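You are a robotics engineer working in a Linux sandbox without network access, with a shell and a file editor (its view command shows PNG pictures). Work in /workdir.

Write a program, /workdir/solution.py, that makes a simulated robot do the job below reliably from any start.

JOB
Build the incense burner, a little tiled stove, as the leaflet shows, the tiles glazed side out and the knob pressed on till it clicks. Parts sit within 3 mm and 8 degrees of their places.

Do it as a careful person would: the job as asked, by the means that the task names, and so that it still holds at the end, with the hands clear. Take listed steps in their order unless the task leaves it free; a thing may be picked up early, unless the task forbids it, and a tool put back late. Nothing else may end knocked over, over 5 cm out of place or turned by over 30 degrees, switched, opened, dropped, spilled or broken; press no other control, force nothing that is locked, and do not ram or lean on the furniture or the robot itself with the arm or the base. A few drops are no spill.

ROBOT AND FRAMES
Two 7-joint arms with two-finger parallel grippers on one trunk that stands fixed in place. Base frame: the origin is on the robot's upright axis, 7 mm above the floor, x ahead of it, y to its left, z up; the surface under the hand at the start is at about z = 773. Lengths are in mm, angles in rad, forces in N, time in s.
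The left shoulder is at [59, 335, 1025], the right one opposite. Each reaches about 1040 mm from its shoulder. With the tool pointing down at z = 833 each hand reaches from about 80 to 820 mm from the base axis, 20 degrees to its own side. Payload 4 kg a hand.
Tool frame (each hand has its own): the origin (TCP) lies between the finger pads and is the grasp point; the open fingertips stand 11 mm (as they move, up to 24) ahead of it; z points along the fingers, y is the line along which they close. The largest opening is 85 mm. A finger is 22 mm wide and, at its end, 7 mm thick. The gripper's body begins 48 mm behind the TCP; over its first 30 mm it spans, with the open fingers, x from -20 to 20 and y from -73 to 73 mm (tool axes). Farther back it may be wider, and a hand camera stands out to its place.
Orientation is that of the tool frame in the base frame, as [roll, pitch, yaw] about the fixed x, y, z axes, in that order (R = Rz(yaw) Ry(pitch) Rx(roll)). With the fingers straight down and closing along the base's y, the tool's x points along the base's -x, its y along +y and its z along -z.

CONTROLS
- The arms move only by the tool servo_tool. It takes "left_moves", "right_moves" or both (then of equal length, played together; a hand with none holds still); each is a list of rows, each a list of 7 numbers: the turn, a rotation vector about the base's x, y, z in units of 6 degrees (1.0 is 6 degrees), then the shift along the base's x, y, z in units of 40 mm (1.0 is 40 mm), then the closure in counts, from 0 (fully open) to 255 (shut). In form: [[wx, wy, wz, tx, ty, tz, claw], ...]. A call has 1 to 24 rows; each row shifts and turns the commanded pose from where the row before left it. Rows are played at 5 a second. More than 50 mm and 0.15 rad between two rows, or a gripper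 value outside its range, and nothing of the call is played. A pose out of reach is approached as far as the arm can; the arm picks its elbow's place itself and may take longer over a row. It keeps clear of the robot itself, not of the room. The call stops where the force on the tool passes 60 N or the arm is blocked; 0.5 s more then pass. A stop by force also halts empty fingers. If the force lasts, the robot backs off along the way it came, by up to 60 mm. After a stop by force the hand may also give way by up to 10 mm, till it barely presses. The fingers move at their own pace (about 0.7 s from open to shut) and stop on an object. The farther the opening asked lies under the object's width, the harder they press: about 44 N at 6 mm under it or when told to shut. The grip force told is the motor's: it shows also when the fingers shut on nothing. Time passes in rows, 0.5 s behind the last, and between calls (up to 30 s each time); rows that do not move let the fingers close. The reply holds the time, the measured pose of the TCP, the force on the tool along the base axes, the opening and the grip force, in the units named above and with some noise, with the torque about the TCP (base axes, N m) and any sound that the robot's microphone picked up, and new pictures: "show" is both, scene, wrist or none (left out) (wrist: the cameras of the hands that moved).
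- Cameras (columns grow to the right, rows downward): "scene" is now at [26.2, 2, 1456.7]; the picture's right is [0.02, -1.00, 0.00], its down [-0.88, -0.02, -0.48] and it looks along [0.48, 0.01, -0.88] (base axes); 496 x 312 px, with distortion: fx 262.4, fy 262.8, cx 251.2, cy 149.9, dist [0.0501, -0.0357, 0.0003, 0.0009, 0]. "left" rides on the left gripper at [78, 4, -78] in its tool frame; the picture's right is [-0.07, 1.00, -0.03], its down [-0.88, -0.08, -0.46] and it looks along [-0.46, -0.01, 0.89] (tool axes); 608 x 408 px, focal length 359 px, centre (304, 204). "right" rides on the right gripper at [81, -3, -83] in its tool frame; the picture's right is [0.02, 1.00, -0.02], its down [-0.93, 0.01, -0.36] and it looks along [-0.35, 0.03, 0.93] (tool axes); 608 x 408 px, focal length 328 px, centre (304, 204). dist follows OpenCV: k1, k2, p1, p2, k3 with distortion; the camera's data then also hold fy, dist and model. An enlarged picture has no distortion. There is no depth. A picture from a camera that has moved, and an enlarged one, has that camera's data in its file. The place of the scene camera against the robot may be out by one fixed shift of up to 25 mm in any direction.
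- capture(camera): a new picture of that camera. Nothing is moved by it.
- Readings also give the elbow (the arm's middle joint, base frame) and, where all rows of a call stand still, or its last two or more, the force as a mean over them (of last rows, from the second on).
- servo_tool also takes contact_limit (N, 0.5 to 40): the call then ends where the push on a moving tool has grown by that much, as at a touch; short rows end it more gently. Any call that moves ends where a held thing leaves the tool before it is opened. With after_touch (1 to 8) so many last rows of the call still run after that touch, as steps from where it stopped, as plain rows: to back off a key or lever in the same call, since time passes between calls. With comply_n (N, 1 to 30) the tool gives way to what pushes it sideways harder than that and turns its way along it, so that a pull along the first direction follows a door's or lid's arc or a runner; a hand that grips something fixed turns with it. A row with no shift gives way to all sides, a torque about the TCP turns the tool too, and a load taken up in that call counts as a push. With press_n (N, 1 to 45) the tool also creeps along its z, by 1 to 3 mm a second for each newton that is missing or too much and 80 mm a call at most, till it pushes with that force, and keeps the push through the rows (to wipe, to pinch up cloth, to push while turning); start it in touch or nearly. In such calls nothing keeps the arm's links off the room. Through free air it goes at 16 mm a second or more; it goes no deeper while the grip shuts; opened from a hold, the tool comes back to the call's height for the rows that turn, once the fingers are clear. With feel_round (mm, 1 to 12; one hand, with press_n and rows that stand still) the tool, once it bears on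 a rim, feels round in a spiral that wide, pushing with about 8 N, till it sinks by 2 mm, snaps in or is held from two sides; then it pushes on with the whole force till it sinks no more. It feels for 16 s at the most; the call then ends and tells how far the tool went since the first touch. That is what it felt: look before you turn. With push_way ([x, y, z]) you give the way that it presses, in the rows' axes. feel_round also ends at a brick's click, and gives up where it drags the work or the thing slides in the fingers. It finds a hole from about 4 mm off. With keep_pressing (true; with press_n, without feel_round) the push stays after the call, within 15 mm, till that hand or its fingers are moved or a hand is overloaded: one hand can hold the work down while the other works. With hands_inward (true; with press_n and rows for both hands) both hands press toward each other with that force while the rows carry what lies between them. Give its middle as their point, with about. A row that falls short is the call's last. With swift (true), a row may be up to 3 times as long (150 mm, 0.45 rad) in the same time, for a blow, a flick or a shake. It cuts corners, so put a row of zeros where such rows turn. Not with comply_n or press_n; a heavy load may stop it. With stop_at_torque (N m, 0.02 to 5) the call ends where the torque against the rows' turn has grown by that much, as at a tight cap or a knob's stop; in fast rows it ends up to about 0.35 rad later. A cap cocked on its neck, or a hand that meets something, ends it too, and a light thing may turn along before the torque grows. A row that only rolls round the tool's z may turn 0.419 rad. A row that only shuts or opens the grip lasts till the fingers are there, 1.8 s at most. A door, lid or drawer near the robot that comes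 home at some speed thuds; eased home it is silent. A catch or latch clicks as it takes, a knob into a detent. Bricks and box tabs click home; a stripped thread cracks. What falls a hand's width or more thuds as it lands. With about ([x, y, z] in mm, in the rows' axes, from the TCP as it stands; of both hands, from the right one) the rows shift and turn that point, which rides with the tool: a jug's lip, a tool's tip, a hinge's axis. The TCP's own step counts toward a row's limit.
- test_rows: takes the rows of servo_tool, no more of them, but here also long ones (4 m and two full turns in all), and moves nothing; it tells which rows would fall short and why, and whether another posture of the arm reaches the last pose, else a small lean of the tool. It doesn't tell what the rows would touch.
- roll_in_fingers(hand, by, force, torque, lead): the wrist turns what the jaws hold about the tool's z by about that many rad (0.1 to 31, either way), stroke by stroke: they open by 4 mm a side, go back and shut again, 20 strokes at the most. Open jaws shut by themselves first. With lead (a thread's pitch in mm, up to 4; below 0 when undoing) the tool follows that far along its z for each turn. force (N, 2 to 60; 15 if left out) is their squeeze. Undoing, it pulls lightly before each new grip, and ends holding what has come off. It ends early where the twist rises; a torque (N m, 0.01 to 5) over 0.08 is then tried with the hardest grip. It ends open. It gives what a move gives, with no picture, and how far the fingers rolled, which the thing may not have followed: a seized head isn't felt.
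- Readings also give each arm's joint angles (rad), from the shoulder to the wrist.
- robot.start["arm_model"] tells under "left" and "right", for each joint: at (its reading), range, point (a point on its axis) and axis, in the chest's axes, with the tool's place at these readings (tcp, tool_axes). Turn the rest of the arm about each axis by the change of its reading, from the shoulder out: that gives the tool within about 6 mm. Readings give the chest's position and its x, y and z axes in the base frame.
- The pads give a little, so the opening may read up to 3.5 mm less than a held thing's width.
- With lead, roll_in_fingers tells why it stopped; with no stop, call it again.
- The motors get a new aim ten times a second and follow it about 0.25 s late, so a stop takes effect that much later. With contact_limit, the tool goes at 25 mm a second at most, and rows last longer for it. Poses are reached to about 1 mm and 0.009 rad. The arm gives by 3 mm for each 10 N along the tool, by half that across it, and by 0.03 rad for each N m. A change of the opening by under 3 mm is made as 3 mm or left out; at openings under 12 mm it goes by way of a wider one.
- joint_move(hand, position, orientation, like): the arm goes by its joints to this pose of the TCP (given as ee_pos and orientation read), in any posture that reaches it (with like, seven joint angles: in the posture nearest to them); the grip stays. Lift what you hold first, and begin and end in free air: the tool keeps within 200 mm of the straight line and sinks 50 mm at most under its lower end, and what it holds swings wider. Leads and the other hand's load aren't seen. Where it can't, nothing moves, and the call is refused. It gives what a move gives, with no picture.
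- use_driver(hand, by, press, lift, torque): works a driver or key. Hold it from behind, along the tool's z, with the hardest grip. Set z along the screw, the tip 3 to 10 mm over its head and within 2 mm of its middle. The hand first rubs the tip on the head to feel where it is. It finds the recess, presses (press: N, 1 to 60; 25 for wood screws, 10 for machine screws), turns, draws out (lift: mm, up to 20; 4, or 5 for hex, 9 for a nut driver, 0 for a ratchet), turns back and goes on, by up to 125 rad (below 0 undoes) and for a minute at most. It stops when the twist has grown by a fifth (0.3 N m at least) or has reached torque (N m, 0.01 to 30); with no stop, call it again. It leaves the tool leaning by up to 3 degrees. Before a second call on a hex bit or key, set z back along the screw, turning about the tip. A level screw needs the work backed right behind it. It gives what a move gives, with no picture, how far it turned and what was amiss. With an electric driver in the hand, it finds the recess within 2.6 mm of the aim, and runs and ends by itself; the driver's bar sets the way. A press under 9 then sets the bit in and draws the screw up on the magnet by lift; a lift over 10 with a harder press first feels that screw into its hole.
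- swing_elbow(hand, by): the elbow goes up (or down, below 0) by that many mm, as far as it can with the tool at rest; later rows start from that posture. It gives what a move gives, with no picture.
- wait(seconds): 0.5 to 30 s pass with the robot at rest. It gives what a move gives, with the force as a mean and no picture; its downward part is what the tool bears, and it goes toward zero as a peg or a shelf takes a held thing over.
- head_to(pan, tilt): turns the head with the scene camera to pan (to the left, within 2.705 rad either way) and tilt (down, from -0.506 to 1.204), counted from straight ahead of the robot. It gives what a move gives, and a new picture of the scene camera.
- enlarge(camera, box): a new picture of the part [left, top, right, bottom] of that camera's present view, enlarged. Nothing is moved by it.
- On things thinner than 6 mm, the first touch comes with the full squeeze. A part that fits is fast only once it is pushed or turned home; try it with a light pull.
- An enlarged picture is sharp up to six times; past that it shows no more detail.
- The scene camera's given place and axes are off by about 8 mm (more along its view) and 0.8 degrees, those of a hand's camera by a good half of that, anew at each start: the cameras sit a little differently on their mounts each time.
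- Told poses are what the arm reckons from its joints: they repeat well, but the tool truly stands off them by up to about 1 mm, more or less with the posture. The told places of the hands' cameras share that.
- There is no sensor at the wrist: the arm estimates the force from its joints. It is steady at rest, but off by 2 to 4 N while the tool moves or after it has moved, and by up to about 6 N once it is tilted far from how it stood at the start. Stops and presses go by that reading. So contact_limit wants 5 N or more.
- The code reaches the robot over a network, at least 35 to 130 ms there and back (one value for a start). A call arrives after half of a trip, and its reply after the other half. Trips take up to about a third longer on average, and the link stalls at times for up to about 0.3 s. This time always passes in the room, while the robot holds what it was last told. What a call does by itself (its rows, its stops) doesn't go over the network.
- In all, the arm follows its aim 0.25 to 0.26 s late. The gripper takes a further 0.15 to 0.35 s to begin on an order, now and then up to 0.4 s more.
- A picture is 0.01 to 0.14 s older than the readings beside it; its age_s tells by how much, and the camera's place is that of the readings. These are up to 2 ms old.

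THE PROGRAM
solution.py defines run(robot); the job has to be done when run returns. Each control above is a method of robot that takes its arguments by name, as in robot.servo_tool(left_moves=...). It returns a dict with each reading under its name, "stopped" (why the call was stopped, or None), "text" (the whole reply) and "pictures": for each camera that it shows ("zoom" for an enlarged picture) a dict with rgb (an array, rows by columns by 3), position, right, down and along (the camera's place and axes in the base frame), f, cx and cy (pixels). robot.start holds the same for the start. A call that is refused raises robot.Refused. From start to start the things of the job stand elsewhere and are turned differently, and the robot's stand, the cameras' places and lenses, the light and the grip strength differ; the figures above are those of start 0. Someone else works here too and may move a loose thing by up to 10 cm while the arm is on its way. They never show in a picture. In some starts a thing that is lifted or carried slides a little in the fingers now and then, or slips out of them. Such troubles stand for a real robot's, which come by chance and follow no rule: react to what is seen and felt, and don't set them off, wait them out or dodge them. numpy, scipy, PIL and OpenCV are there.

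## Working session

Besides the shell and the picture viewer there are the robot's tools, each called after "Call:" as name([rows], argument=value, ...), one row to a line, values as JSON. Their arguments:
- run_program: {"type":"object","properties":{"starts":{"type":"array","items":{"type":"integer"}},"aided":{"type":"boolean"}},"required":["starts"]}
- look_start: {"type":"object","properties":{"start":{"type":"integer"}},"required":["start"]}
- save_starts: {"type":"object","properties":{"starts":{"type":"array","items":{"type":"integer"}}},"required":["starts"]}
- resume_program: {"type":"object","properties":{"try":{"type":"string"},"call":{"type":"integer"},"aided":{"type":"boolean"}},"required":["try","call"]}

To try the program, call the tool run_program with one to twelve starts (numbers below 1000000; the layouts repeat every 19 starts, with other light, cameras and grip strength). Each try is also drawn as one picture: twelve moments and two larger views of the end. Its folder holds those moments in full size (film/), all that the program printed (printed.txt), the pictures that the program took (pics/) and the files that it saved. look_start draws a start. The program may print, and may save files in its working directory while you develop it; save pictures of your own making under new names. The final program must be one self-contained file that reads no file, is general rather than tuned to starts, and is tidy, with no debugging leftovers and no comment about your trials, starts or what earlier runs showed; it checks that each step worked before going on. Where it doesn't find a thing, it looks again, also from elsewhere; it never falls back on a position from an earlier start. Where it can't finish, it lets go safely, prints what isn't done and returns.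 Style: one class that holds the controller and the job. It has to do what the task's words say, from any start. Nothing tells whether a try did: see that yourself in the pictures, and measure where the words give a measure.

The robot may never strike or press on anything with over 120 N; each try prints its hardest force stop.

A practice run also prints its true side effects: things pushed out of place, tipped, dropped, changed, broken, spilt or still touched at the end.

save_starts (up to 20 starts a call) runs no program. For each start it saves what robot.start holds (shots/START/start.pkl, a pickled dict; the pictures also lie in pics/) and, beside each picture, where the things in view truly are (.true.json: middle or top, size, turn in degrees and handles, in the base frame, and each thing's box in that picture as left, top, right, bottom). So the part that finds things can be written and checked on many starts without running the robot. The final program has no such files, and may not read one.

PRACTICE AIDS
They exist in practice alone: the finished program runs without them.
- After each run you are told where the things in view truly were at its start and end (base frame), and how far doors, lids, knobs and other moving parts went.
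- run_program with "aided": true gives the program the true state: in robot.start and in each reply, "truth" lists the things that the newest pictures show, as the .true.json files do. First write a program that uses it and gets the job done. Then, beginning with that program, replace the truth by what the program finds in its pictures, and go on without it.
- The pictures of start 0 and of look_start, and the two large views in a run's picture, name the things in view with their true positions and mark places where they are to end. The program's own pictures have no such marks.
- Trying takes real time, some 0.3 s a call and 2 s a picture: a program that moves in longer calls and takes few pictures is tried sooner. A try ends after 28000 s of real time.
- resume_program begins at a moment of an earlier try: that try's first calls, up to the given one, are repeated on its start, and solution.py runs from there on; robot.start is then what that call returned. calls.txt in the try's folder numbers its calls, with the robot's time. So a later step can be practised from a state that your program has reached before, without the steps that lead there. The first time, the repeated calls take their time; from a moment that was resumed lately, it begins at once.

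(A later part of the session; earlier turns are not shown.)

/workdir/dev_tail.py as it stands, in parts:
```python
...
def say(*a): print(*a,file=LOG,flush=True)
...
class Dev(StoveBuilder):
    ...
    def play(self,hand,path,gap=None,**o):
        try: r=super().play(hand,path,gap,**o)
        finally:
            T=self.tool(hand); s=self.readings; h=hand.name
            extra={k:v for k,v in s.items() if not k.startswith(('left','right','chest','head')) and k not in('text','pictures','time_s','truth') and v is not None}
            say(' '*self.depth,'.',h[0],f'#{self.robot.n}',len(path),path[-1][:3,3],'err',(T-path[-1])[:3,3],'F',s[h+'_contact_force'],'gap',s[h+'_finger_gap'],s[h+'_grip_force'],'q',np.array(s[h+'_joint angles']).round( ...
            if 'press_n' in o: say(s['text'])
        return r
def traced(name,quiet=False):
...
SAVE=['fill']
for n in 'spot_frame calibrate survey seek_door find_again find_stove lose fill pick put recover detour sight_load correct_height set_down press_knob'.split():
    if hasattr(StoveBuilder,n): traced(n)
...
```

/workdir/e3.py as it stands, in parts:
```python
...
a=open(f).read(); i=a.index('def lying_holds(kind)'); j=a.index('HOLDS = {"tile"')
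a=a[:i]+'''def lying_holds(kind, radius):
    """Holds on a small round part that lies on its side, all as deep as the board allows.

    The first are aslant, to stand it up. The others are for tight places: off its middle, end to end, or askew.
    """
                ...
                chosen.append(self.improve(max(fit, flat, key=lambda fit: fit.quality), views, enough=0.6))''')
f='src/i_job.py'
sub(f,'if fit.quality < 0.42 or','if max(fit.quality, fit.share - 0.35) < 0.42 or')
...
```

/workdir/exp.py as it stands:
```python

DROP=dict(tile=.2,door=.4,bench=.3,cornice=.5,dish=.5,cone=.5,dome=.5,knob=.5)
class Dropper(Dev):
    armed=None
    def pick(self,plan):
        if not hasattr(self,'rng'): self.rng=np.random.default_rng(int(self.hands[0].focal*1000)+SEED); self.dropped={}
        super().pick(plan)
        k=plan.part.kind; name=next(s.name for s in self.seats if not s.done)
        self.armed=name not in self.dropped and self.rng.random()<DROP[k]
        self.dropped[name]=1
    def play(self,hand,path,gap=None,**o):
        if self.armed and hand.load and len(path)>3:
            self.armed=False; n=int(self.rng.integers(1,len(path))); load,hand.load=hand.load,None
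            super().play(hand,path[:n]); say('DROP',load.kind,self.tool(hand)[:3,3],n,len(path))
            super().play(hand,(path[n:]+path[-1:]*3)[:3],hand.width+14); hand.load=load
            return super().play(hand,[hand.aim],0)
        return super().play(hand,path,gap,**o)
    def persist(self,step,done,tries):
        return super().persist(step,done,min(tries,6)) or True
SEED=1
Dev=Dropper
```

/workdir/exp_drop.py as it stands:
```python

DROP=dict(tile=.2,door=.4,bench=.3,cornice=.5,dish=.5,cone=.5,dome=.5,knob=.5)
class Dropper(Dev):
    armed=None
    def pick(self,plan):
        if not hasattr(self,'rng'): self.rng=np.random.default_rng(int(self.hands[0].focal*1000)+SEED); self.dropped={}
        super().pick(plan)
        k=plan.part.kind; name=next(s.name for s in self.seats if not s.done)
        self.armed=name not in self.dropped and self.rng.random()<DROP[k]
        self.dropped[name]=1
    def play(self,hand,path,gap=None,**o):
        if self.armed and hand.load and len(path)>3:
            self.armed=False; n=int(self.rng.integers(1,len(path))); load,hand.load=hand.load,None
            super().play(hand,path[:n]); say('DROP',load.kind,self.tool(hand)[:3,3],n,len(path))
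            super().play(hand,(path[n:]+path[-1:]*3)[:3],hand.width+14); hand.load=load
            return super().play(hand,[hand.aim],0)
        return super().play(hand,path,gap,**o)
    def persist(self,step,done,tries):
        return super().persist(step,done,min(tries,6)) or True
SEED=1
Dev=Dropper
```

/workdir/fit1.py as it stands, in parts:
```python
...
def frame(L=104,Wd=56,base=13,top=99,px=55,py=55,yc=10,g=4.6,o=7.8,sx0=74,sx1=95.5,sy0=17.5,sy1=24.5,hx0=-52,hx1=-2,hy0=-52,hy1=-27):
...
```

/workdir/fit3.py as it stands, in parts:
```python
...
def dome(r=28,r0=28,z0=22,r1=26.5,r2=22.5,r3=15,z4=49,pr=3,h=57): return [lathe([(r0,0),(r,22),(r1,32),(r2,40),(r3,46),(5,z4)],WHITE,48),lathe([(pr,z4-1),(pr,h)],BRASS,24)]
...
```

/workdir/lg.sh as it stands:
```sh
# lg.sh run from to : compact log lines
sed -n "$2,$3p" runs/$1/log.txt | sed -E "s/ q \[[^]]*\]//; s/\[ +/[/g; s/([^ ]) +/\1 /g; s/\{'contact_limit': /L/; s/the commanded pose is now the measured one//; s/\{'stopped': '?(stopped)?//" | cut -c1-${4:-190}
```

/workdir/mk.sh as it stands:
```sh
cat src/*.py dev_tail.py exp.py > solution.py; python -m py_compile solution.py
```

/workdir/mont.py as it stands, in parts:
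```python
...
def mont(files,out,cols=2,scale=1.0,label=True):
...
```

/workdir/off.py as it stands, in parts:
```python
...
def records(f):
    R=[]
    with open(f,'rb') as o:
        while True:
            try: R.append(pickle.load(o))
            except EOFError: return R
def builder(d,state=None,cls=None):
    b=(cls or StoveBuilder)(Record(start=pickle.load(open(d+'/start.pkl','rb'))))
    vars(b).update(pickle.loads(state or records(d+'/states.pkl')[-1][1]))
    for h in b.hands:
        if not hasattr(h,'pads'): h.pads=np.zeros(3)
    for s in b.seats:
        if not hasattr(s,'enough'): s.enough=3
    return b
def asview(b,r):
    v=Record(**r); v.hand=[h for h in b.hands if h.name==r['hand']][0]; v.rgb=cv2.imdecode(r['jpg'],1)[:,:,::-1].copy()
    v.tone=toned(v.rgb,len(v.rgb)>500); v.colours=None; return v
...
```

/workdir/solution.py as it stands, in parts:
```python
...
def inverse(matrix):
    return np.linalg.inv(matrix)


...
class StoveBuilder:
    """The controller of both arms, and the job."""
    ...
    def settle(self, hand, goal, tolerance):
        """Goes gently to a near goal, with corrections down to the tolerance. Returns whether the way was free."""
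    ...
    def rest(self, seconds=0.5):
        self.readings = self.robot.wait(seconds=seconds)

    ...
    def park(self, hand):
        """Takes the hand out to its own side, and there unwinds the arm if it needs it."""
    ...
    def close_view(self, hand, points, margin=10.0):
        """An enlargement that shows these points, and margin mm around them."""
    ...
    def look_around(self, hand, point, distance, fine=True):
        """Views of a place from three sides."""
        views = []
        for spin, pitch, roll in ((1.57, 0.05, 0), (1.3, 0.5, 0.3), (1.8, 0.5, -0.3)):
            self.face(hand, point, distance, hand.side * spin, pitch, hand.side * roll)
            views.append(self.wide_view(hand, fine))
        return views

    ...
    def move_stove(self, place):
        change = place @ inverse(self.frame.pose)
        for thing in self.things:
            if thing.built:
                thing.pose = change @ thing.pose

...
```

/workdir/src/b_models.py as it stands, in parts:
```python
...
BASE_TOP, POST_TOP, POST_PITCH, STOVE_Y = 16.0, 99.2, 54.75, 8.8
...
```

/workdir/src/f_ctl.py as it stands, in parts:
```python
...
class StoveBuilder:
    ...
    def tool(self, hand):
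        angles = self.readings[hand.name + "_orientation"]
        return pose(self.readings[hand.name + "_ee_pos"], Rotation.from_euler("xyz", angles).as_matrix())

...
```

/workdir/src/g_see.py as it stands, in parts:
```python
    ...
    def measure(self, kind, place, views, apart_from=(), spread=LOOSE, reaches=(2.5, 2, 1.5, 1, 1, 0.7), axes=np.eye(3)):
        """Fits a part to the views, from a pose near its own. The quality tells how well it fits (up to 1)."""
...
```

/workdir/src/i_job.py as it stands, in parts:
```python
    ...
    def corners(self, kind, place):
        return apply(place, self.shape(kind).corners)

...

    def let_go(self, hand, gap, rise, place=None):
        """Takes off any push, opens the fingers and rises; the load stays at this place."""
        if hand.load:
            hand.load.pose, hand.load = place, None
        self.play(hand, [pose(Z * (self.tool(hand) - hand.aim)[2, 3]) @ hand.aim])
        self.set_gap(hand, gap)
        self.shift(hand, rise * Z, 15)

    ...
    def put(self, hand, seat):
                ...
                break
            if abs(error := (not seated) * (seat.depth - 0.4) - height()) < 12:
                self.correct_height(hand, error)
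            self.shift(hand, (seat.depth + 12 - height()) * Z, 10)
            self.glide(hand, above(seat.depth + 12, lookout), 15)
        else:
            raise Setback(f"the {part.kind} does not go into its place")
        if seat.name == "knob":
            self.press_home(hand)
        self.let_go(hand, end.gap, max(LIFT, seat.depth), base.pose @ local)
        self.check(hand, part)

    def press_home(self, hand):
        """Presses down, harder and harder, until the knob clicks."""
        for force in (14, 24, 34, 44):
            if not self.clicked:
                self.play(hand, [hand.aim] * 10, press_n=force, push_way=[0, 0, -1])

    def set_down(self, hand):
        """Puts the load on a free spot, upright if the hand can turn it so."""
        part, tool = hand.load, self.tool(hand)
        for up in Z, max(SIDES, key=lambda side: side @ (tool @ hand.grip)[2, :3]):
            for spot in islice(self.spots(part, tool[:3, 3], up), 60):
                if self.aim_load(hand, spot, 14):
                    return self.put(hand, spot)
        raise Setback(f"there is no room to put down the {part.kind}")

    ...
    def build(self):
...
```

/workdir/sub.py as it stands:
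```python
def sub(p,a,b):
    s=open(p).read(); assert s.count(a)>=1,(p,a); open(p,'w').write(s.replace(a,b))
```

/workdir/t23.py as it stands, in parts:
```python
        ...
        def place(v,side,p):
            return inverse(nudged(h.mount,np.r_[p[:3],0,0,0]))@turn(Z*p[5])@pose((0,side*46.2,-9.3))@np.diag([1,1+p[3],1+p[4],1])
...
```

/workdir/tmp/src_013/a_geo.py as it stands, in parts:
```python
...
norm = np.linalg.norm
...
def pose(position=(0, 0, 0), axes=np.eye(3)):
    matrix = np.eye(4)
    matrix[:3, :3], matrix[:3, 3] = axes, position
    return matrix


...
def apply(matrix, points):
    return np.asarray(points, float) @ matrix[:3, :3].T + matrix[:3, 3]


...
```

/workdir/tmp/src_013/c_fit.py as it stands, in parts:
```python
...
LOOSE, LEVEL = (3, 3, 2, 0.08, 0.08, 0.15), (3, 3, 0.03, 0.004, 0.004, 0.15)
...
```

```bash
cd /workdir; ls -la runs/016_start19 runs/015_start20 | cut -c24-; wc runs/016_start19/log.txt; grep -c Dropper runs/016_start19/solution.py; tail -5 runs/016_start19/solution.py; df -h /workdir | tail -1; du -sh runs; head -c 600 runs/016_start19/log.txt
```

```text
nt     4096 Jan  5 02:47 .
nt     4096 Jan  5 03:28 ..
nt    11006 Jan  1  1970 calls.txt
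nt     4096 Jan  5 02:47 film
nt  1660685 Jan  1  1970 film.png
nt    86423 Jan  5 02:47 log.txt
nt    12288 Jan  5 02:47 pics
nt       29 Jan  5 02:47 printed.txt
nt    91931 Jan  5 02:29 solution.py
nt  1957477 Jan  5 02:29 start.pkl
nt   286760 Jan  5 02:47 states.pkl
nt 14979947 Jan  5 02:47 views.pkl



nt    4096 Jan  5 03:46 .
nt    4096 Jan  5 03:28 ..
nt    9737 Jan  1  1970 calls.txt
nt    4096 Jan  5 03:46 film
nt 1593951 Jan  1  1970 film.png
nt       0 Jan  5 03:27 log.txt
nt   12288 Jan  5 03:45 pics
nt      29 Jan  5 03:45 printed.txt
nt   93698 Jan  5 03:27 solution.py
0 0 0 runs/016_start19/log.txt
2
        return super().play(hand,path,gap,**o)
    def persist(self,step,done,tries):
        return super().persist(step,done,min(tries,6)) or True
SEED=1
Dev=Dropper
/dev/vda        252G  3.6G   78G   5% /
2.1G	runs
```

```bash
cd /workdir; grep -n "^def run\|^LOG\|^class " runs/016_start19/solution.py; wc -c dev_tail.py sub.py; diff <(sed -n '/^import pickle,time/,$p' runs/015_start20/solution.py) <(sed -n '/^import pickle,time/,$p' runs/016_start19/solution.py) | head -5 | cut -c1-100; du -sh runs/01[356]_start* | tr '\n' ' '; ls runs/016_start19/pics | wc -l;  ls runs/015_start20/pics | wc -l; ls runs/016_start46
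```

```text
732:class Setback(Exception):
736:class StoveBuilder:
1641:def run(robot):
1645:LOG=open('log.txt','w')
1648:class Counting:
1666:class Dev(StoveBuilder):
1708:class Dropper(Dev):
3727 dev_tail.py
 100 sub.py
3827 total
63,68c63,83
< def run(robot):
<     b=Dev(Counting(robot))
<     pickle.dump({k:v for k,v in robot.start.items()},open('start.pkl','wb'))
<     try: b.build()
69M	runs/013_start0 56M	runs/013_start1 59M	runs/013_start2 54M	runs/013_start3 48M	runs/013_start4 93M	runs/013_start5 57M	runs/013_start6 28M	runs/013_start7 72M	runs/013_start8 66M	runs/015_start20 62M	runs/015_start21 58M	runs/015_start24 78M	runs/015_start25 57M	runs/015_start26 52M	runs/015_start27 45M	runs/016_start19 49M	runs/016_start22 46M	runs/016_start23 46M	runs/016_start45 43M	runs/016_start46 228
308
calls.txt
film
film.png
log.txt
pics
printed.txt
solution.py
```

```bash
cd /workdir; ls -la --time-style=full-iso dev_tail.py exp.py src | cut -c24-; sed -n '/^import pickle,time/,$p' runs/015_start20/solution.py > tmp/tail015.py; diff tmp/tail015.py dev_tail.py | cut -c1-140; echo ---; diff <(sed '/^import pickle,time/,$d' runs/015_start20/solution.py) <(cat src/*.py) | grep -c '^[<>]'; diff <(sed '/^import pickle,time/,$d' runs/015_start20/solution.py) <(cat src/*.py) | grep '^[0-9]' | tr '\n' ' '
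```

```text
t 3727 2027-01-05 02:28:53.442190827 +0000 dev_tail.py
t 1067 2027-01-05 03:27:18.733636937 +0000 exp.py



t  4096 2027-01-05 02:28:53.422742009 +0000 .
t  4096 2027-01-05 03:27:18.733636937 +0000 ..
t  6933 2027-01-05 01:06:03.785794472 +0000 a_geo.py
t 11422 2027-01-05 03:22:58.698555845 +0000 b_models.py
t  6555 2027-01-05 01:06:03.787590862 +0000 c_fit.py
t 11220 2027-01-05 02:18:05.333792668 +0000 d_find.py
t  1827 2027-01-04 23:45:08.446065923 +0000 e_arm.py
t 13456 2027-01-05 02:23:26.736010311 +0000 f_ctl.py
t 16304 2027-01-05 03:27:11.345346646 +0000 g_see.py
t  8766 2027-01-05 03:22:58.699652975 +0000 h_plan.py
t 12421 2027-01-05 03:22:58.699914375 +0000 i_job.py
0a1
> 
63,68d63
< def run(robot):
<     b=Dev(Counting(robot))
<     pickle.dump({k:v for k,v in robot.start.items()},open('start.pkl','wb'))
<     try: b.build()
<     except Exception: say(traceback.format_exc()); print('CRASH',traceback.format_exc()[-300:])
<     with open('states.pkl','ab') as o: pickle.dump((b.robot.n,b.state()),o)
---
66
251a252,253 259,260c261,268 262c270,273 265,267c276,278 275,276c286,289 279,284c292,294 314c324 1071c1081,1083 1245c1257 1252c1264 1304c1316 1312c1324 1316c1328 1331,1332d1342 1333a1344,1345 1379,1380c1391,1392 1382a1395 1408c1421 1630d1642 
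```

```bash
cd /workdir; sed -n '/^def run/,$p' tmp/tail015.py >> dev_tail.py; sh mk.sh; grep -c "^def run" solution.py; sed -n '400,404p' runs/016_start22/calls.txt; ls runs/016_start22/pics | grep png | tail -52 | tr '\n' ' ' | sed 's/_zoom.png//g'; echo; ls runs/016_start45/pics | grep png | tail -42 | tr '\n' ' '| sed 's/_zoom.png//g'
```

```text
2
400 696.1 s enlarge
401 696.2 s enlarge
402 696.4 s enlarge
403 696.5 s enlarge
404 698.6 s servo_tool
274 283 286 292 303 306 313 322 328 335 338 347 351 357 367 373 380 390 396 402 411 417 423 432 436 447 448 449 450 453 454 455 456 459 460 461 462 467 473 480 483 490 498 502 508 516 521 531 538 541 548 560 
339 350 355 362 370 374 381 391 394 401 409 412 419 426 431 439 448 452 463 464 465 466 469 470 471 472 475 476 477 478 482 490 498 503 510 519 523 530 537 542 548 557 
```

```bash
cd /workdir; python - <<'E'
from devlib import *
mont([cv2.resize(cv2.imread(f'runs/016_start{s}/pics/{n}_zoom.png'),None,fx=.6,fy=.6) for s,n in ((22,436),(22,467),(45,452),(45,482))],'tmp/a.png',4)
import json
for s,n in ((22,436),(22,467),(45,452),(45,482)): print(json.load(open(f'runs/016_start{s}/pics/{n}_zoom.json'))['position'])
E
sed -n '386,396p' runs/016_start22/calls.txt | tr '\n' '|'
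```

```text
[510.6, -149.2, 958.6]
[485.7, -259.0, 958.6]
[559.5, -200.1, 955.0]
[330.9, -225.6, 954.9]
386 668.5 s enlarge|387 671.2 s servo_tool|388 672.3 s wait|389 672.4 s enlarge|390 675.5 s servo_tool|391 677.0 s servo_tool|392 677.8 s servo_tool|393 679.3 s servo_tool|394 680.9 s servo_tool|395 682.0 s wait|396 687.8 s servo_tool|
```

View /workdir/tmp/a.png

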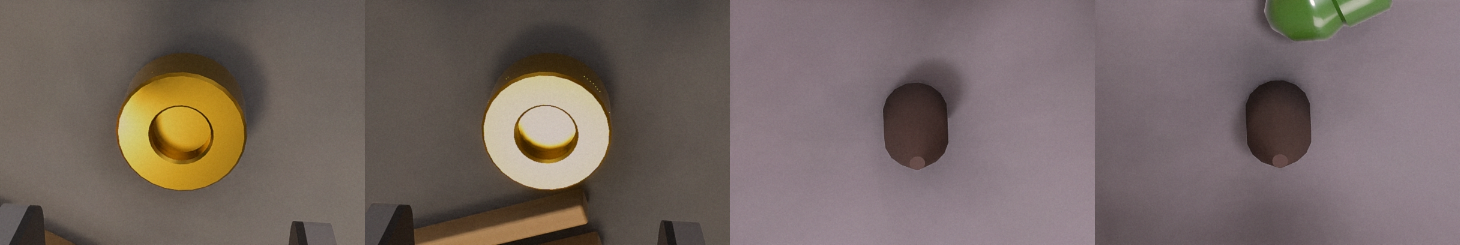

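```bash
cd /workdir; cat > t34.py <<'E'
from off import *
np.set_printoptions(precision=1,suppress=True,linewidth=200)
for d in sorted(glob.glob(f'runs/{sys.argv[1]}_*')):
    out=[]
    for r in records(d+'/views.pkl'):
        if r['tag']!='put': continue
        b=builder(d,r['state']); h=[h for h in b.hands if h.name==r['hand']][0]
        c=apply(b.frame.pose,b.scale*np.array([0,STOVE_Y,0]))
        if norm(r['tool'][:2,3]-c[:2])>70: continue
        kinds=[t.kind for t in b.things if t.kind in('cornice','dome') and norm(t.pose[:2,3]-c[:2])<5 and t is not h.load]
        if not kinds and not(h.load and h.load.kind=='cornice'): continue
        v=asview(b,r); s=f"\n   {r['n']} {h.name[0]} x{v.tool[:2,0]} {h.load.kind if h.load else '-':7}"
        f=b.measure('frame',b.frame.pose,[v],[b.frame],LEVEL); s+=f" fr{apply(f.pose,b.scale*np.array([0,STOVE_Y,0]))[:2]} n{f.count:.0f} s{f.share:.2f}"
        for t in b.things:
            if t.kind in kinds: f=b.measure(t.kind,t.pose,[v],[t],LEVEL); s+=f" {t.kind[:3]}{f.pose[:2,3]} s{f.share:.2f}"
        out.append(s)
    print(d,*out)
E
python t34.py 015 | head -38
```

```text
runs/015_start20 
   64 l x[ 0.9 -0.5] cornice fr[537.9  79.3] n243 s0.83 
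   65 l x[ 0.9 -0.5] -       fr[537.4  78.9] n250 s0.66 cor[537.5  78.4] s0.97 
   77 r x[0.3 1. ] dish    fr[536.4  79.2] n140 s0.64 cor[536.4  78.1] s0.86 
   78 r x[0.2 1. ] -       fr[537.8  79.3] n0 s0.00 cor[536.2  78.3] s0.96 
   80 r x[ 0.3 -1. ] cone    fr[536.3  80.3] n40 s0.93 cor[536.2  78.4] s0.93 
   81 r x[ 0.3 -1. ] -       fr[537.8  79.3] n0 s0.00 cor[536.3  78.4] s0.98 
   83 r x[0.5 0.9] dome    fr[536.3  79.3] n475 s0.68 cor[536.3  78.2] s0.79 
   84 r x[0.5 0.9] -       fr[537.2  79.6] n76 s0.85 cor[536.3  77.5] s0.80 dom[536.7  78.4] s0.92 
   89 l x[-0.9 -0.5] knob    fr[536.9  79.8] n72 s0.99 cor[536.4  79.2] s0.93 dom[537.4  78.8] s0.85 
   90 l x[-0.9 -0.5] -       fr[537.8  79.3] n0 s0.00 cor[536.7  78.6] s0.98 dom[537.7  77.9] s0.88
runs/015_start21 
   67 l x[0.8 0.5] cornice fr[482.9  27.2] n451 s0.74 
   68 l x[0.8 0.6] -       fr[483.2  27. ] n367 s0.79 cor[482.6  27.2] s0.85 
   70 l x[ 1.  -0.2] dish    fr[482.8  27.2] n42 s0.86 cor[482.8  27.4] s0.79 
   71 l x[ 1.  -0.2] dish    fr[482.8  26.9] n39 s0.93 cor[482.8  27.4] s0.84 
   72 l x[ 1.  -0.2] -       fr[482.8  27.2] n0 s0.00 cor[482.9  27.3] s0.93 
   74 l x[-1.  -0.3] cone    fr[482.7  27.4] n97 s0.91 cor[483.   27.5] s0.88 
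   75 l x[-1.  -0.3] cone    fr[482.6  27.2] n76 s0.95 cor[482.9  27.3] s0.88 
   76 l x[-1.  -0.3] -       fr[482.8  27.2] n0 s0.00 cor[482.7  27.2] s0.98 
   78 r x[-0.7  0.7] dome    fr[482.6  26.7] n483 s0.73 cor[482.8  27.1] s0.72 
   79 r x[-0.7  0.7] -       fr[482.5  26.8] n180 s0.72 cor[482.1  27.4] s0.86 dom[481.9  28.3] s0.92 
   87 r x[0.5 0.9] knob    fr[482.8  27.2] n0 s0.00 cor[483.7  27.8] s0.75 dom[482.   28.2] s0.95 
   88 r x[0.4 0.9] -       fr[483.1  27. ] n35 s1.00 cor[482.8  28.5] s1.00 dom[483.2  29.4] s0.99
runs/015_start24 
   64 l x[ 0.5 -0.8] cornice fr[571.2  46.9] n365 s0.75 
   65 l x[ 0.5 -0.8] -       fr[571.  47.] n174 s0.69 cor[570.8  46.6] s0.91 
   67 l x[ 0.9 -0.3] dish    fr[571.2  47.3] n176 s0.82 cor[571.2  46.5] s0.90 
   68 l x[ 0.9 -0.3] -       fr[572.   48.2] n42 s0.95 cor[571.4  46.5] s0.96 
   70 r x[-0.9  0.3] cone    fr[571.2  46.9] n108 s0.86 cor[571.9  46.1] s0.92 
   71 r x[-0.9  0.3] -       fr[571.2  46.9] n0 s0.00 cor[572.1  46.5] s0.95 
   73 r x[-0.8  0.6] dome    fr[571.1  46.8] n324 s0.71 cor[572.   46.4] s0.85 
   74 r x[-0.8  0.6] -       fr[571.2  47.2] n113 s0.75 cor[571.9  46.5] s0.84 dom[572.2  47. ] s0.93 
   83 l x[0.8 0.7] knob    fr[571.2  47.2] n82 s0.63 cor[572.1  46.2] s0.90 dom[571.2  46.5] s0.94 
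   84 l x[0.7 0.7] -       fr[571.2  46.9] n0 s0.00 cor[572.1  45.9] s0.97 dom[572.1  46.1] s0.89
runs/015_start25 
   79 l x[0.8 0.5] cornice fr[424.5  34.1] n558 s0.80 
   80 l x[0.8 0.5] -       fr[424.3  33.7] n321 s0.82 cor[424.4  33.2] s0.81 
```

```bash
cd /workdir; for s in 20 21 24 26 27; do n=$(grep -n "put .*<knob knob>" runs/015_start$s/log.txt | tail -1 | cut -d: -f1); echo == $s; sh lg.sh 015_start$s $((n+2)) $((n+16)) 175 | grep -v "view\|sight_load" | head -9 | sed -E "s/gap.* t [0-9.]*//; s/\"stopped.*//; s/, 'push_way[^}]*//; s/ z\[.*//"; done
```

```text
== 20
  = measure <fit dome q0.70 s0.86 c0.73 n174 v[0.75 0.3 -0. 0. 0. -0.02] [537.43 78.74 902.04]
   = measure <fit knob q0.69 s0.85 c0.93 n77 v[-0.54 0.07 -0.02 0. -0. 0. ] [537.71 78.4 982.13]
   . l #522 3 [538.09 79.69 993.57] err [0.41 0.11 -0.17] F [-0.3, -0.7, 0.3]  L8} 
   . l #523 13 [538.09 79.69 971.13] err [-0.19 -0.49 12.07] F [1.2, -1.3, 2.9]  L7} 
   . l #524 10 [538.09 79.69 983.2 ] err [0.71 -0.79 -0.4 ] F [0.9, -0.9, 12.7]  {'press_n': 14} 
time_s: 851.3
left_ee_pos: [538.8, 78.9, 982.8]
left_orientation: [-3.133, 0.009, -2.618]
left_contact_force: [0.9, -0.9, 12.7]
== 21
  = measure <fit dome q0.83 s0.94 c0.91 n157 v[0.09 -0.16 0. 0. -0. 0.02] [482. 28.21 887.53]
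   = measure <fit knob q0.59 s0.72 c0.92 n78 v[-0.78 0.03 -0.02 -0. -0. -0. ] [481.07 28.19 966.81]
   . r #505 3 [482.1 29.13 977.69] err [0.7 -0.33 0.41] F [0.8, -2.3, 0.6]  L8} 
   . r #506 1 [482.1 29.13 977.69] err [-0.5 -0.03 0.11] F [0.9, -1.3, 0.1]  L8} 
   . r #507 1 [482.1 29.13 977.69] err [0.6 -0.23 -0.09] F [1.1, -1.4, 0.8]  L8} 
   . r #508 13 [482.1 29.13 955.17] err [-0. 0.67 11.13] F [1.5, -1.9, 1.2]  L7} 
   . r #509 1 [482.1 29.13 966.3 ] err [-0. 0.57 -0.1 ] F [1.3, -1.6, 0.8]  
   . r #510 1 [482.1 29.13 966.3 ] err [0.4 0.37 -0.2 ] F [2.3, -1.9, 0.3]  
   . r #511 5 [482.1 29.13 1026.3 ] err [0.4 -0.33 0.1 ] F [1.6, -1.5, -0.5]  
== 24
  = measure <fit dome q0.74 s0.94 c0.71 n150 v[-0.95 -0.51 0. 0. -0. 0.01] [571.25 46.51 886.51]
   = measure <fit knob q0.59 s0.74 c0.92 n70 v[-0.14 -0. -0.01 -0. -0. 0. ] [571.52 46.36 962.69]
   . l #489 3 [570.94 46.34 974.12] err [0.26 -0.74 -0.12] F [-0.1, -0.9, -0.6]  L8} 
   . l #490 1 [570.94 46.34 974.12] err [0.26 0.46 0.28] F [-1.2, -0.3, -1.3]  L8} 
   . l #491 1 [570.94 46.34 974.12] err [-0.74 -0.34 -0.32] F [-1.0, 0.1, -1.2]  L8} 
   . l #492 12 [570.94 46.34 952.29] err [-0.14 -0.54 11.91] F [-1.5, -0.4, 1.2]  L7} 
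   . l #493 10 [570.94 46.34 964.2 ] err [0.86 -1.04 -1.2 ] F [-3.5, 0.8, 14.1]  {'press_n': 14} {'heard': 'snap'}
time_s: 916.6
left_ee_pos: [571.8, 45.3, 963.0]
== 26
  = measure <fit dome q0.77 s0.87 c0.93 n156 v[0.31 0.13 -0. -0. 0. 0.01] [541.4 138.9 888.59]
   = measure <fit knob q0.69 s0.85 c0.92 n79 v[0.02 -0.06 -0. 0. -0. 0. ] [540.96 138.46 965.33]
   . l #480 3 [541.76 139.02 976.38] err [-0.06 0.58 0.92] F [-0.5, -0.6, 0.3]  L8} 
   . l #481 1 [541.76 139.02 976.38] err [0.14 0.38 0.02] F [-0.8, -0.3, -0.7]  L8} 
   . l #482 13 [541.76 139.02 954.13] err [0.14 0.48 11.07] F [0.2, 1.4, 1.3]  L7} 
   . l #483 1 [541.76 139.02 965.2 ] err [0.24 0.28 0. ] F [0.1, 1.3, 1.0]  
   . l #484 1 [541.76 139.02 965.2 ] err [0.24 0.28 0. ] F [0.1, 1.1, 0.7]  
   . l #485 5 [541.76 139.02 1025.2 ] err [0.04 -0.02 0.4 ] F [0.6, -0.2, 0.2]  
  = measure <fit knob q0.78 s0.95 c0.85 n114 v[0.77 0.32 0.02 -0. 0. -0. ] [542.18 139.22 935.59]
== 27
  = measure <fit dome q0.74 s0.86 c0.88 n144 v[0.14 -0.02 -0. -0. 0. -0.02] [351.55 120.69 898.19]
   = measure <fit knob q0.72 s0.91 c0.92 n71 v[-0.09 0.06 -0. -0. -0. -0. ] [351.04 119.56 974.77]
   . l #521 3 [351.88 121.08 985.76] err [-0.28 -0.48 -0.26] F [-2.4, 0.1, 1.1]  L8} 
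   . l #522 1 [351.88 121.08 985.76] err [-0.28 -0.38 0.04] F [-2.2, 0.0, 0.7]  L8} 
   . l #523 13 [351.88 121.08 963.52] err [0.12 -0.48 12.28] F [-1.4, 0.8, 2.7]  L7} 
   . l #524 10 [351.88 121.08 975.8 ] err [0.62 -0.78 -0.4 ] F [-2.6, 1.3, 13.7]  {'press_n': 14} 
time_s: 914.2
left_ee_pos: [352.5, 120.3, 975.4]
left_orientation: [-3.131, 0.005, -2.838]
```

```bash
cd /workdir; cat > e5.py <<'E'
from sub import sub
f='src/i_job.py'
sub(f,'''    def let_go(self, hand, gap, rise, place=None):
        """Takes off any push, opens the fingers and rises; the load stays at this place."""
        if hand.load:
            hand.load.pose, hand.load = place, None
        self.play(hand, [pose(Z * (self.tool(hand) - hand.aim)[2, 3]) @ hand.aim])
''','''    def ease_off(self, hand):
        self.play(hand, [pose(Z * (self.tool(hand) - hand.aim)[2, 3]) @ hand.aim])

    def let_go(self, hand, gap, rise, place=None):
        """Takes off any push, opens the fingers and rises; the load stays at this place."""
        if hand.load:
            hand.load.pose, hand.load = place, None
        self.ease_off(hand)
''')
sub(f,'''            self.press_home(hand)
        self.let_go(hand, end.gap''','''            self.press_home(hand)
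            self.centre_dome(hand, base)
        self.let_go(hand, end.gap''')
sub(f,'''    def set_down(self, hand):''','''    def centre_dome(self, hand, dome):
        """Slides the dome by its knob to the middle of the stove, as the pressing may have shifted it."""
        self.ease_off(hand)
        cornice = next(thing for thing in self.things if thing.kind == "cornice")
        for _ in range(3):
            self.rest()
            view = self.close_view(hand, self.corners("cornice", cornice.pose), 35)
            fits = [self.measure(thing.kind, thing.pose, [view], [thing], LEVEL) for thing in (dome, cornice, self.frame)]
            middles = fits[1].pose[:3, 3], apply(fits[2].pose, self.scale * STOVE_Y * Y)
            middle = np.average(middles, 0, [np.clip(fit.count * (fit.share > 0.5), 1, 200) for fit in fits[1:]])
            offset, before = (middle - fits[0].pose[:3, 3]) * (1, 1, 0), self.tool(hand)
            if fits[0].share < 0.5 or not 1 < norm(offset) < 5:
                break
            self.settle(hand, pose(offset + 0.3 * Z) @ before, 0.6)
        dome.pose = pose((self.tool(hand) @ hand.grip - dome.pose)[:3, 3] * (1, 1, 0)) @ dome.pose

    def set_down(self, hand):''')
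sub('dev_tail.py',"set_down press_knob'","set_down press_knob centre_dome'")
sub('dev_tail.py',"            if 'press_n' in o: say(s['text'])\n","")
sub('dev_tail.py','''    try: b.build()
''','''    try:
        b.build()
        if all(s.done for s in b.seats):
            V=[]
            for h in b.hands: V+=b.look_around(h,b.middle(b.frame)+40*Z,330); b.park(h)
            F=StoveBuilder.measure(b,'frame',b.frame.pose,V,[b.frame]); b.move_stove(F.pose); o=''
            for t in b.things:
                if t.kind in('cornice','dome','knob','bench'):
                    f=StoveBuilder.measure(b,t.kind,t.pose,V,[t],(2,2,2,.01,.01,.05)); o+=f" {t.kind[:3]}{((inverse(F.pose)@f.pose)[:3,3]-b.scale*STOVE_Y*Y).round(1)}"
            say('FINAL %.3f'%b.scale,o)
''')
E
python e5.py; sh mk.sh; grep -c "^def run" solution.py; rm -rf runs/011_start*/pics runs/013_start*/pics runs/015_start*/pics
```

```text
2
```

Call:
run_program(starts=[38,41,42,64,65])

```text
start 38: the program ran to its end; ended at 1870 s after 1309 calls; force stops 0; side effects: none; picture: runs/017_start38/film.png
truly, at the start (base frame, mm): model stove frame middle [490.0, 16.0, 831.0], turned 161.0 degrees; model bench middle [519.0, 258.0, 798.0], turned -3.0 degrees; model bench middle [590.0, -389.0, 798.0], turned 32.0 degrees; fire door tile middle [395.0, -204.0, 802.0], turned 87.0 degrees; stove tile middle [399.0, 254.0, 802.0], turned 82.0 degrees; stove tile middle [403.0, 315.0, 802.0], turned 71.0 degrees; stove tile middle [399.0, -137.0, 802.0], turned 87.0 degrees; stove tile middle [417.0, 175.0, 802.0], turned 87.0 degrees; stove tile middle [391.0, -270.0, 802.0], turned 87.0 degrees; stove tile middle [485.0, 171.0, 802.0], turned 87.0 degrees; stove tile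 middle [462.0, 245.0, 802.0], turned 89.0 degrees; stove tile middle [493.0, 304.0, 802.0], turned 87.0 degrees; stove tile middle [448.0, -136.0, 802.0], turned 78.0 degrees; stove tile middle [464.0, -208.0, 802.0], turned 87.0 degrees; stove tile middle [460.0, -274.0, 802.0], turned 87.0 degrees; stove cornice middle [603.0, 349.0, 794.0], turned 130.0 degrees
truly, at the end (base frame, mm): model stove frame middle [490.0, 16.0, 831.0], turned 161.0 degrees; model bench middle [407.0, 36.0, 809.0], turned -19.0 degrees; stove tile middle [452.0, -9.0, 859.0], turned -20.0 degrees; stove tile middle [436.0, 27.0, 859.0], turned -109.0 degrees; stove tile middle [522.0, 25.0, 859.0], turned 160.0 degrees; stove tile middle [504.0, -28.0, 818.0], turned -19.0 degrees; stove tile middle [453.0, -9.0, 818.0], turned -20.0 degrees; stove tile middle [539.0, -11.0, 818.0], turned 70.0 degrees; stove cornice middle [488.0, 8.0, 886.0], turned 161.0 degrees; incense dish middle [489.0, 7.0, 898.0], turned 157.0 degrees; stove dome middle [488.0, 8.0, 918.0], turned -139.0 degrees; dome knob middle [488.0, 8.0, 950.0], turned 125.0 degrees; candle lighter trigger button middle [465.0, -574.0, 800.0], slid to -0.0 (shut 0.0, open 3.0); candle lighter middle [478.0, -575.0, 784.0], turned -96.0 degrees; raclette cheese slice middle [404.0, -690.0, 789.0], turned 109.0 degrees; raclette cheese slice middle [415.0, -759.0, 789.0], turned 104.0 degrees
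truly, parts that move: candle lighter trigger button slides from 0 (shut) to 3 (open) mm: -0 at the start, -0 to -0 on the way, -0 at the end
the bench slipped from the left hand
the tile slipped from the right hand
the tile slipped from the right hand
the tile slipped from the left hand
the tile is not where it should be
the tile is not where it should be
the fingers did not get the tile
the tile is not where it should be
the tile is not where it should be
the tile is not where it should be
the tile is not where it should be
the tile is not where it should be
the tile is not where it should be
the right hand did not arrive: the arm fell short
the cornice slipped from the left hand
the dome is not where it should be
Not done: upper left tile

start 41: the program ran to its end; ended at 1259 s after 756 calls; force stops 0; side effects: none; picture: runs/017_start41/film.png
truly, at the start (base frame, mm): model stove frame middle [400.0, 83.0, 839.0], turned 175.0 degrees; model bench middle [251.0, 436.0, 807.0], turned -144.0 degrees; model bench middle [310.0, -301.0, 807.0], turned -85.0 degrees; fire door tile middle [302.0, -149.0, 811.0], turned -86.0 degrees; stove tile middle [269.0, 295.0, 811.0], turned 94.0 degrees; stove tile middle [265.0, 361.0, 811.0], turned 94.0 degrees; stove tile middle [297.0, -83.0, 811.0], turned 94.0 degrees; stove tile middle [274.0, 229.0, 811.0], turned -86.0 degrees; stove tile middle [307.0, -215.0, 811.0], turned 94.0 degrees; stove tile middle [342.0, 234.0, 811.0], turned 94.0 degrees; stove tile middle [338.0, 300.0, 811.0], turned 94.0 degrees; stove tile middle [333.0, 366.0, 811.0], turned 94.0 degrees; stove tile middle [365.0, -78.0, 811.0], turned 94.0 degrees; stove tile middle [370.0, -144.0, 811.0],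 turned 94.0 degrees; stove tile middle [397.0, -199.0, 811.0], turned 89.0 degrees; stove cornice middle [438.0, 427.0, 802.0], turned -76.0 degrees
truly, at the end (base frame, mm): model stove frame middle [400.0, 83.0, 839.0], turned 174.0 degrees; model bench middle [315.0, 83.0, 817.0], turned -6.0 degrees; model bench middle [483.0, 66.0, 817.0], turned -6.0 degrees; stove tile middle [370.0, 50.0, 867.0], turned -6.0 degrees; stove tile middle [345.0, 80.0, 826.0], turned -96.0 degrees; stove tile middle [370.0, 50.0, 826.0], turned -6.0 degrees; stove tile middle [454.0, 70.0, 867.0], turned -96.0 degrees; stove tile middle [345.0, 81.0, 867.0], turned -96.0 degrees; stove tile middle [429.0, 100.0, 867.0], turned 174.0 degrees; stove tile middle [454.0, 70.0, 826.0], turned 84.0 degrees; stove cornice middle [400.0, 75.0, 894.0], turned -6.0 degrees; incense dish middle [401.0, 74.0, 906.0], turned -132.0 degrees; stove dome middle [400.0, 74.0, 926.0], turned -118.0 degrees; dome knob middle [400.0, 74.0, 959.0], turned 126.0 degrees; candle lighter trigger button middle [474.0, -467.0, 806.0], slid to -0.0 (shut 0.0, open 3.0); candle lighter middle [483.0, -474.0, 792.0], turned -128.0 degrees
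truly, parts that move: candle lighter trigger button slides from 0 (shut) to 3 (open) mm: -0 at the start, -0 to -0 on the way, -0 at the end
the bench slipped from the left hand
the tile slipped from the right hand
the tile slipped from the left hand
the tile is not where it should be
the cone slipped from the left hand
the dome slipped from the right hand
The incense burner is built.

start 42: the program ran to its end; ended at 589 s after 467 calls; force stops 0; side effects: none; picture: runs/017_start42/film.png
truly, at the start (base frame, mm): model stove frame middle [507.0, 146.0, 840.0], turned -87.0 degrees; model bench middle [340.0, 574.0, 809.0], turned -64.0 degrees; model bench middle [480.0, -196.0, 809.0], turned 1.0 degrees; fire door tile middle [433.0, 311.0, 812.0], turned 94.0 degrees; stove tile middle [387.0, 364.0, 812.0], turned 110.0 degrees; stove tile middle [387.0, 298.0, 812.0], turned 103.0 degrees; stove tile middle [358.0, 436.0, 812.0], turned -86.0 degrees; stove tile middle [372.0, -79.0, 812.0], turned 78.0 degrees; stove tile middle [395.0, -112.0, 812.0], turned 95.0 degrees; stove tile middle [387.0, 3.0, 812.0], turned -86.0 degrees; stove tile middle [429.0, 376.0, 812.0], turned 94.0 degrees; stove tile middle [425.0, 440.0, 812.0], turned 95.0 degrees; stove tile middle [454.0, 7.0, 812.0], turned 94.0 degrees; stove tile middle [458.0, -58.0, 812.0], turned 94.0 degrees; stove tile middle [462.0, -122.0, 812.0], turned 94.0 degrees; stove cornice middle [527.0, 437.0, 804.0], turned 160.0 degrees
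truly, at the end (base frame, mm): model stove frame middle [507.0, 146.0, 840.0], turned -87.0 degrees; model bench middle [513.0, 230.0, 819.0], turned 93.0 degrees; model bench middle [539.0, -194.0, 809.0], turned -178.0 degrees; fire door tile middle [433.0, 311.0, 812.0], turned 94.0 degrees; stove tile middle [387.0, 364.0, 812.0], turned 110.0 degrees; stove tile middle [387.0, 298.0, 812.0], turned 103.0 degrees; stove tile middle [358.0, 436.0, 812.0], turned -86.0 degrees; stove tile middle [372.0, -79.0, 812.0], turned 78.0 degrees; stove tile middle [395.0, -112.0, 812.0], turned 95.0 degrees; stove tile middle [387.0, 3.0, 812.0], turned -86.0 degrees; stove tile middle [429.0, 376.0, 812.0], turned 94.0 degrees; stove tile middle [425.0, 440.0, 812.0], turned 95.0 degrees; stove tile middle [454.0, 7.0, 812.0], turned 94.0 degrees; stove tile middle [458.0, -58.0, 812.0], turned 94.0 degrees; stove tile middle [462.0, -122.0, 812.0], turned 94.0 degrees; stove cornice middle [527.0, 437.0, 804.0], turned 160.0 degrees
lear way for the left hand
no clear way for the left hand
no clear way for the left hand
no clear way for the left hand
no clear way for the left hand
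no clear way for the left hand
no clear way for the left hand
no clear way for the left hand
no clear way for the left hand
no clear way for the left hand
no clear way for the left hand
no clear way for the left hand
no clear way for the left hand
no clear way for the left hand
no clear way for the left hand
no clear way for the left hand
no clear way for the left hand
no clear way for the left hand
no clear way for the left hand
no clear way for the left hand
no clear way for the left hand
no clear way for the left hand
no clear way for the left hand
no clear way for the left hand
no clear way for the left hand
no clear way for the left hand
no clear way for the left hand
no clear way for the left hand
no clear way for the left hand
no clear way for the left hand
no clear way for the left hand
no clear way for the left hand
no clear way for the left hand
no clear way for the left hand
no clear way for the left hand
no clear way for the left hand
no clear way for the left hand
no clear way for the left hand
no clear way for the left hand
no clear way for the left hand
no clear way for the left hand
no clear way for the left hand
no clear way for the left hand
no clear way for the left hand
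no clear way for the left hand
no clear way for the left hand
no clear way for the left hand
no clear way for the left hand
no clear way for the left hand
no clear way for the left hand
no clear way for the left hand
no clear way for the left hand
no clear way for the left hand
no clear way for the left hand
no clear way for the left hand
no clear way for the left hand
no clear way for the left hand
no clear way for the left hand
no clear way for the left hand
no clear way for the left hand
no clear way for the left hand
no clear way for the left hand
no clear way for the left hand
no clear way for the left hand
no clear way for the left hand
no clear way for the left hand
no clear way for the left hand
no clear way for the left hand
no clear way for the left hand
no clear way for the left hand
no clear way for the left hand
Not done: right bench, lower front left door, lower front right tile, lower right tile, lower back right tile, lower back left tile, lower left tile, upper front left tile, upper front right tile, upper right tile, upper back right tile, upper back left tile, upper left tile, cornice, dish, cone, dome

start 64: the program ran to its end; ended at 2773 s after 2022 calls; force stops 0; side effects: kachel tile was dropped, not set down; picture: runs/017_start64/film.png
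truly, at the start (base frame, mm): model stove frame middle [532.0, 140.0, 833.0], turned -101.0 degrees; model bench middle [412.0, 257.0, 801.0], turned -61.0 degrees; model bench middle [394.0, -258.0, 801.0], turned 172.0 degrees; fire door tile middle [472.0, -121.0, 805.0], turned 92.0 degrees; stove tile middle [391.0, 372.0, 805.0], turned 92.0 degrees; stove tile middle [411.0, 430.0, 805.0], turned 102.0 degrees; stove tile middle [402.0, 5.0, 805.0], turned 92.0 degrees; stove tile middle [387.0, -59.0, 805.0], turned 88.0 degrees; stove tile middle [406.0, -123.0, 805.0], turned 92.0 degrees; stove tile middle [477.0, 294.0, 805.0], turned 80.0 degrees; stove tile middle [431.0, 377.0, 805.0], turned 102.0 degrees; stove tile middle [455.0, 438.0, 805.0], turned 92.0 degrees; stove tile middle [468.0, 7.0, 805.0], turned 91.0 degrees; stove tile middle [448.0, -62.0, 805.0], turned 94.0 degrees; stove tile middle [393.0, 308.0, 805.0], turned -90.0 degrees; stove cornice middle [593.0, 429.0, 797.0], turned 175.0 degrees
truly, at the end (base frame, mm): model stove frame middle [546.0, 138.0, 833.0], turned -106.0 degrees; model bench middle [531.0, 56.0, 811.0], turned -106.0 degrees; model bench middle [577.0, 214.0, 811.0], turned 74.0 degrees; fire door tile middle [536.0, 168.0, 820.0], turned -106.0 degrees; stove tile middle [422.0, 361.0, 796.0], turned 92.0 degrees; stove tile middle [540.0, 85.0, 860.0], turned -16.0 degrees; stove tile middle [522.0, 117.0, 820.0], turned -106.0 degrees; stove tile middle [537.0, 168.0, 860.0], turned -107.0 degrees; stove tile middle [587.0, 153.0, 820.0], turned 74.0 degrees; stove tile middle [439.0, 379.0, 796.0], turned 92.0 degrees; stove tile middle [573.0, 102.0, 820.0], turned 74.0 degrees; stove tile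 middle [521.0, 118.0, 860.0], turned -107.0 degrees; stove tile middle [539.0, 85.0, 820.0], turned -16.0 degrees; stove tile middle [573.0, 102.0, 860.0], turned 74.0 degrees; stove cornice middle [556.0, 137.0, 886.0], turned 74.0 degrees; stove dome middle [555.0, 136.0, 917.0], turned -111.0 degrees
the bench slipped from the left hand
the bench is not where it should be
the tile slipped from the left hand
the tile is not where it should be
the tile slipped from the left hand
the tile does not go into its place
the tile does not go into its place
the tile does not go into its place
the tile does not go into its place
the tile does not go into its place
the tile is not where it should be
the tile is not where it should be
the tile is not where it should be
the tile is not where it should be
the tile is not where it should be
the tile is not where it should be
the tile is not where it should be
the tile is not where it should be
the tile is not where it should be
the tile is not where it should be
the right hand did not arrive: the arm fell short
no hand can take the tile as it lies
Not done: lower left tile, upper back left tile, upper left tile

start 65: the program ran to its end; ended at 1074 s after 684 calls; force stops 0; side effects: none; picture: runs/017_start65/film.png
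truly, at the start (base frame, mm): model stove frame middle [351.0, 112.0, 842.0], turned 4.0 degrees; model bench middle [358.0, 461.0, 811.0], turned 68.0 degrees; model bench middle [465.0, -322.0, 802.0], turned -1.0 degrees; fire door tile middle [343.0, 416.0, 814.0], turned -84.0 degrees; stove tile middle [261.0, 350.0, 814.0], turned 94.0 degrees; stove tile middle [266.0, 286.0, 814.0], turned 94.0 degrees; stove tile middle [287.0, -15.0, 814.0], turned 94.0 degrees; stove tile middle [292.0, -79.0, 814.0], turned 94.0 degrees; stove tile middle [296.0, -143.0, 814.0], turned 94.0 degrees; stove tile middle [355.0, 286.0, 814.0], turned 107.0 degrees; stove tile middle [307.0, 356.0, 814.0], turned 101.0 degrees; stove tile middle [236.0, 417.0, 814.0], turned -84.0 degrees; stove tile middle [353.0, -10.0, 814.0], turned 94.0 degrees; stove tile middle [357.0, -74.0, 814.0], turned 93.0 degrees; stove tile middle [362.0, -138.0, 814.0], turned 94.0 degrees; stove cornice middle [431.0, 344.0, 806.0], turned -171.0 degrees
truly, at the end (base frame, mm): model stove frame middle [352.0, 113.0, 842.0], turned 4.0 degrees; model bench middle [269.0, 115.0, 821.0], turned 4.0 degrees; fire door tile middle [327.0, 93.0, 830.0], turned 4.0 degrees; stove tile middle [375.0, 150.0, 869.0], turned -176.0 degrees; stove tile middle [298.0, 117.0, 830.0], turned -86.0 degrees; stove tile middle [299.0, 117.0, 869.0], turned -86.0 degrees; stove cornice middle [350.0, 121.0, 895.0], turned -176.0 degrees; stove dome middle [351.0, 121.0, 926.0], turned -176.0 degrees; dome knob middle [351.0, 121.0, 957.0], turned -18.0 degrees; raclette cheese slice middle [368.0, -567.0, 802.0], turned 105.0 degrees; raclette cheese slice middle [374.0, -636.0, 802.0], turned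 100.0 degrees; snack board middle [374.0, -636.0, 792.0], turned 99.0 degrees; candle lighter trigger button middle [475.0, -416.0, 810.0], slid to -0.0 (shut 0.0, open 3.0); candle lighter middle [486.0, -419.0, 797.0], turned -105.0 degrees; raclette cheese slice middle [381.0, -706.0, 802.0], turned 95.0 degrees; raclette pan middle [610.0, -537.0, 795.0], turned -116.0 degrees
truly, parts that move: candle lighter trigger button slides from 0 (shut) to 3 (open) mm: -0 at the start, -0 to -0 on the way, -0 at the end
the bench slipped from the right hand
the bench cannot reach its place as it is held
the cornice slipped from the left hand
the dish slipped from the left hand
the knob slipped from the left hand
the left hand did not arrive: the arm fell short
The incense burner is built.
```

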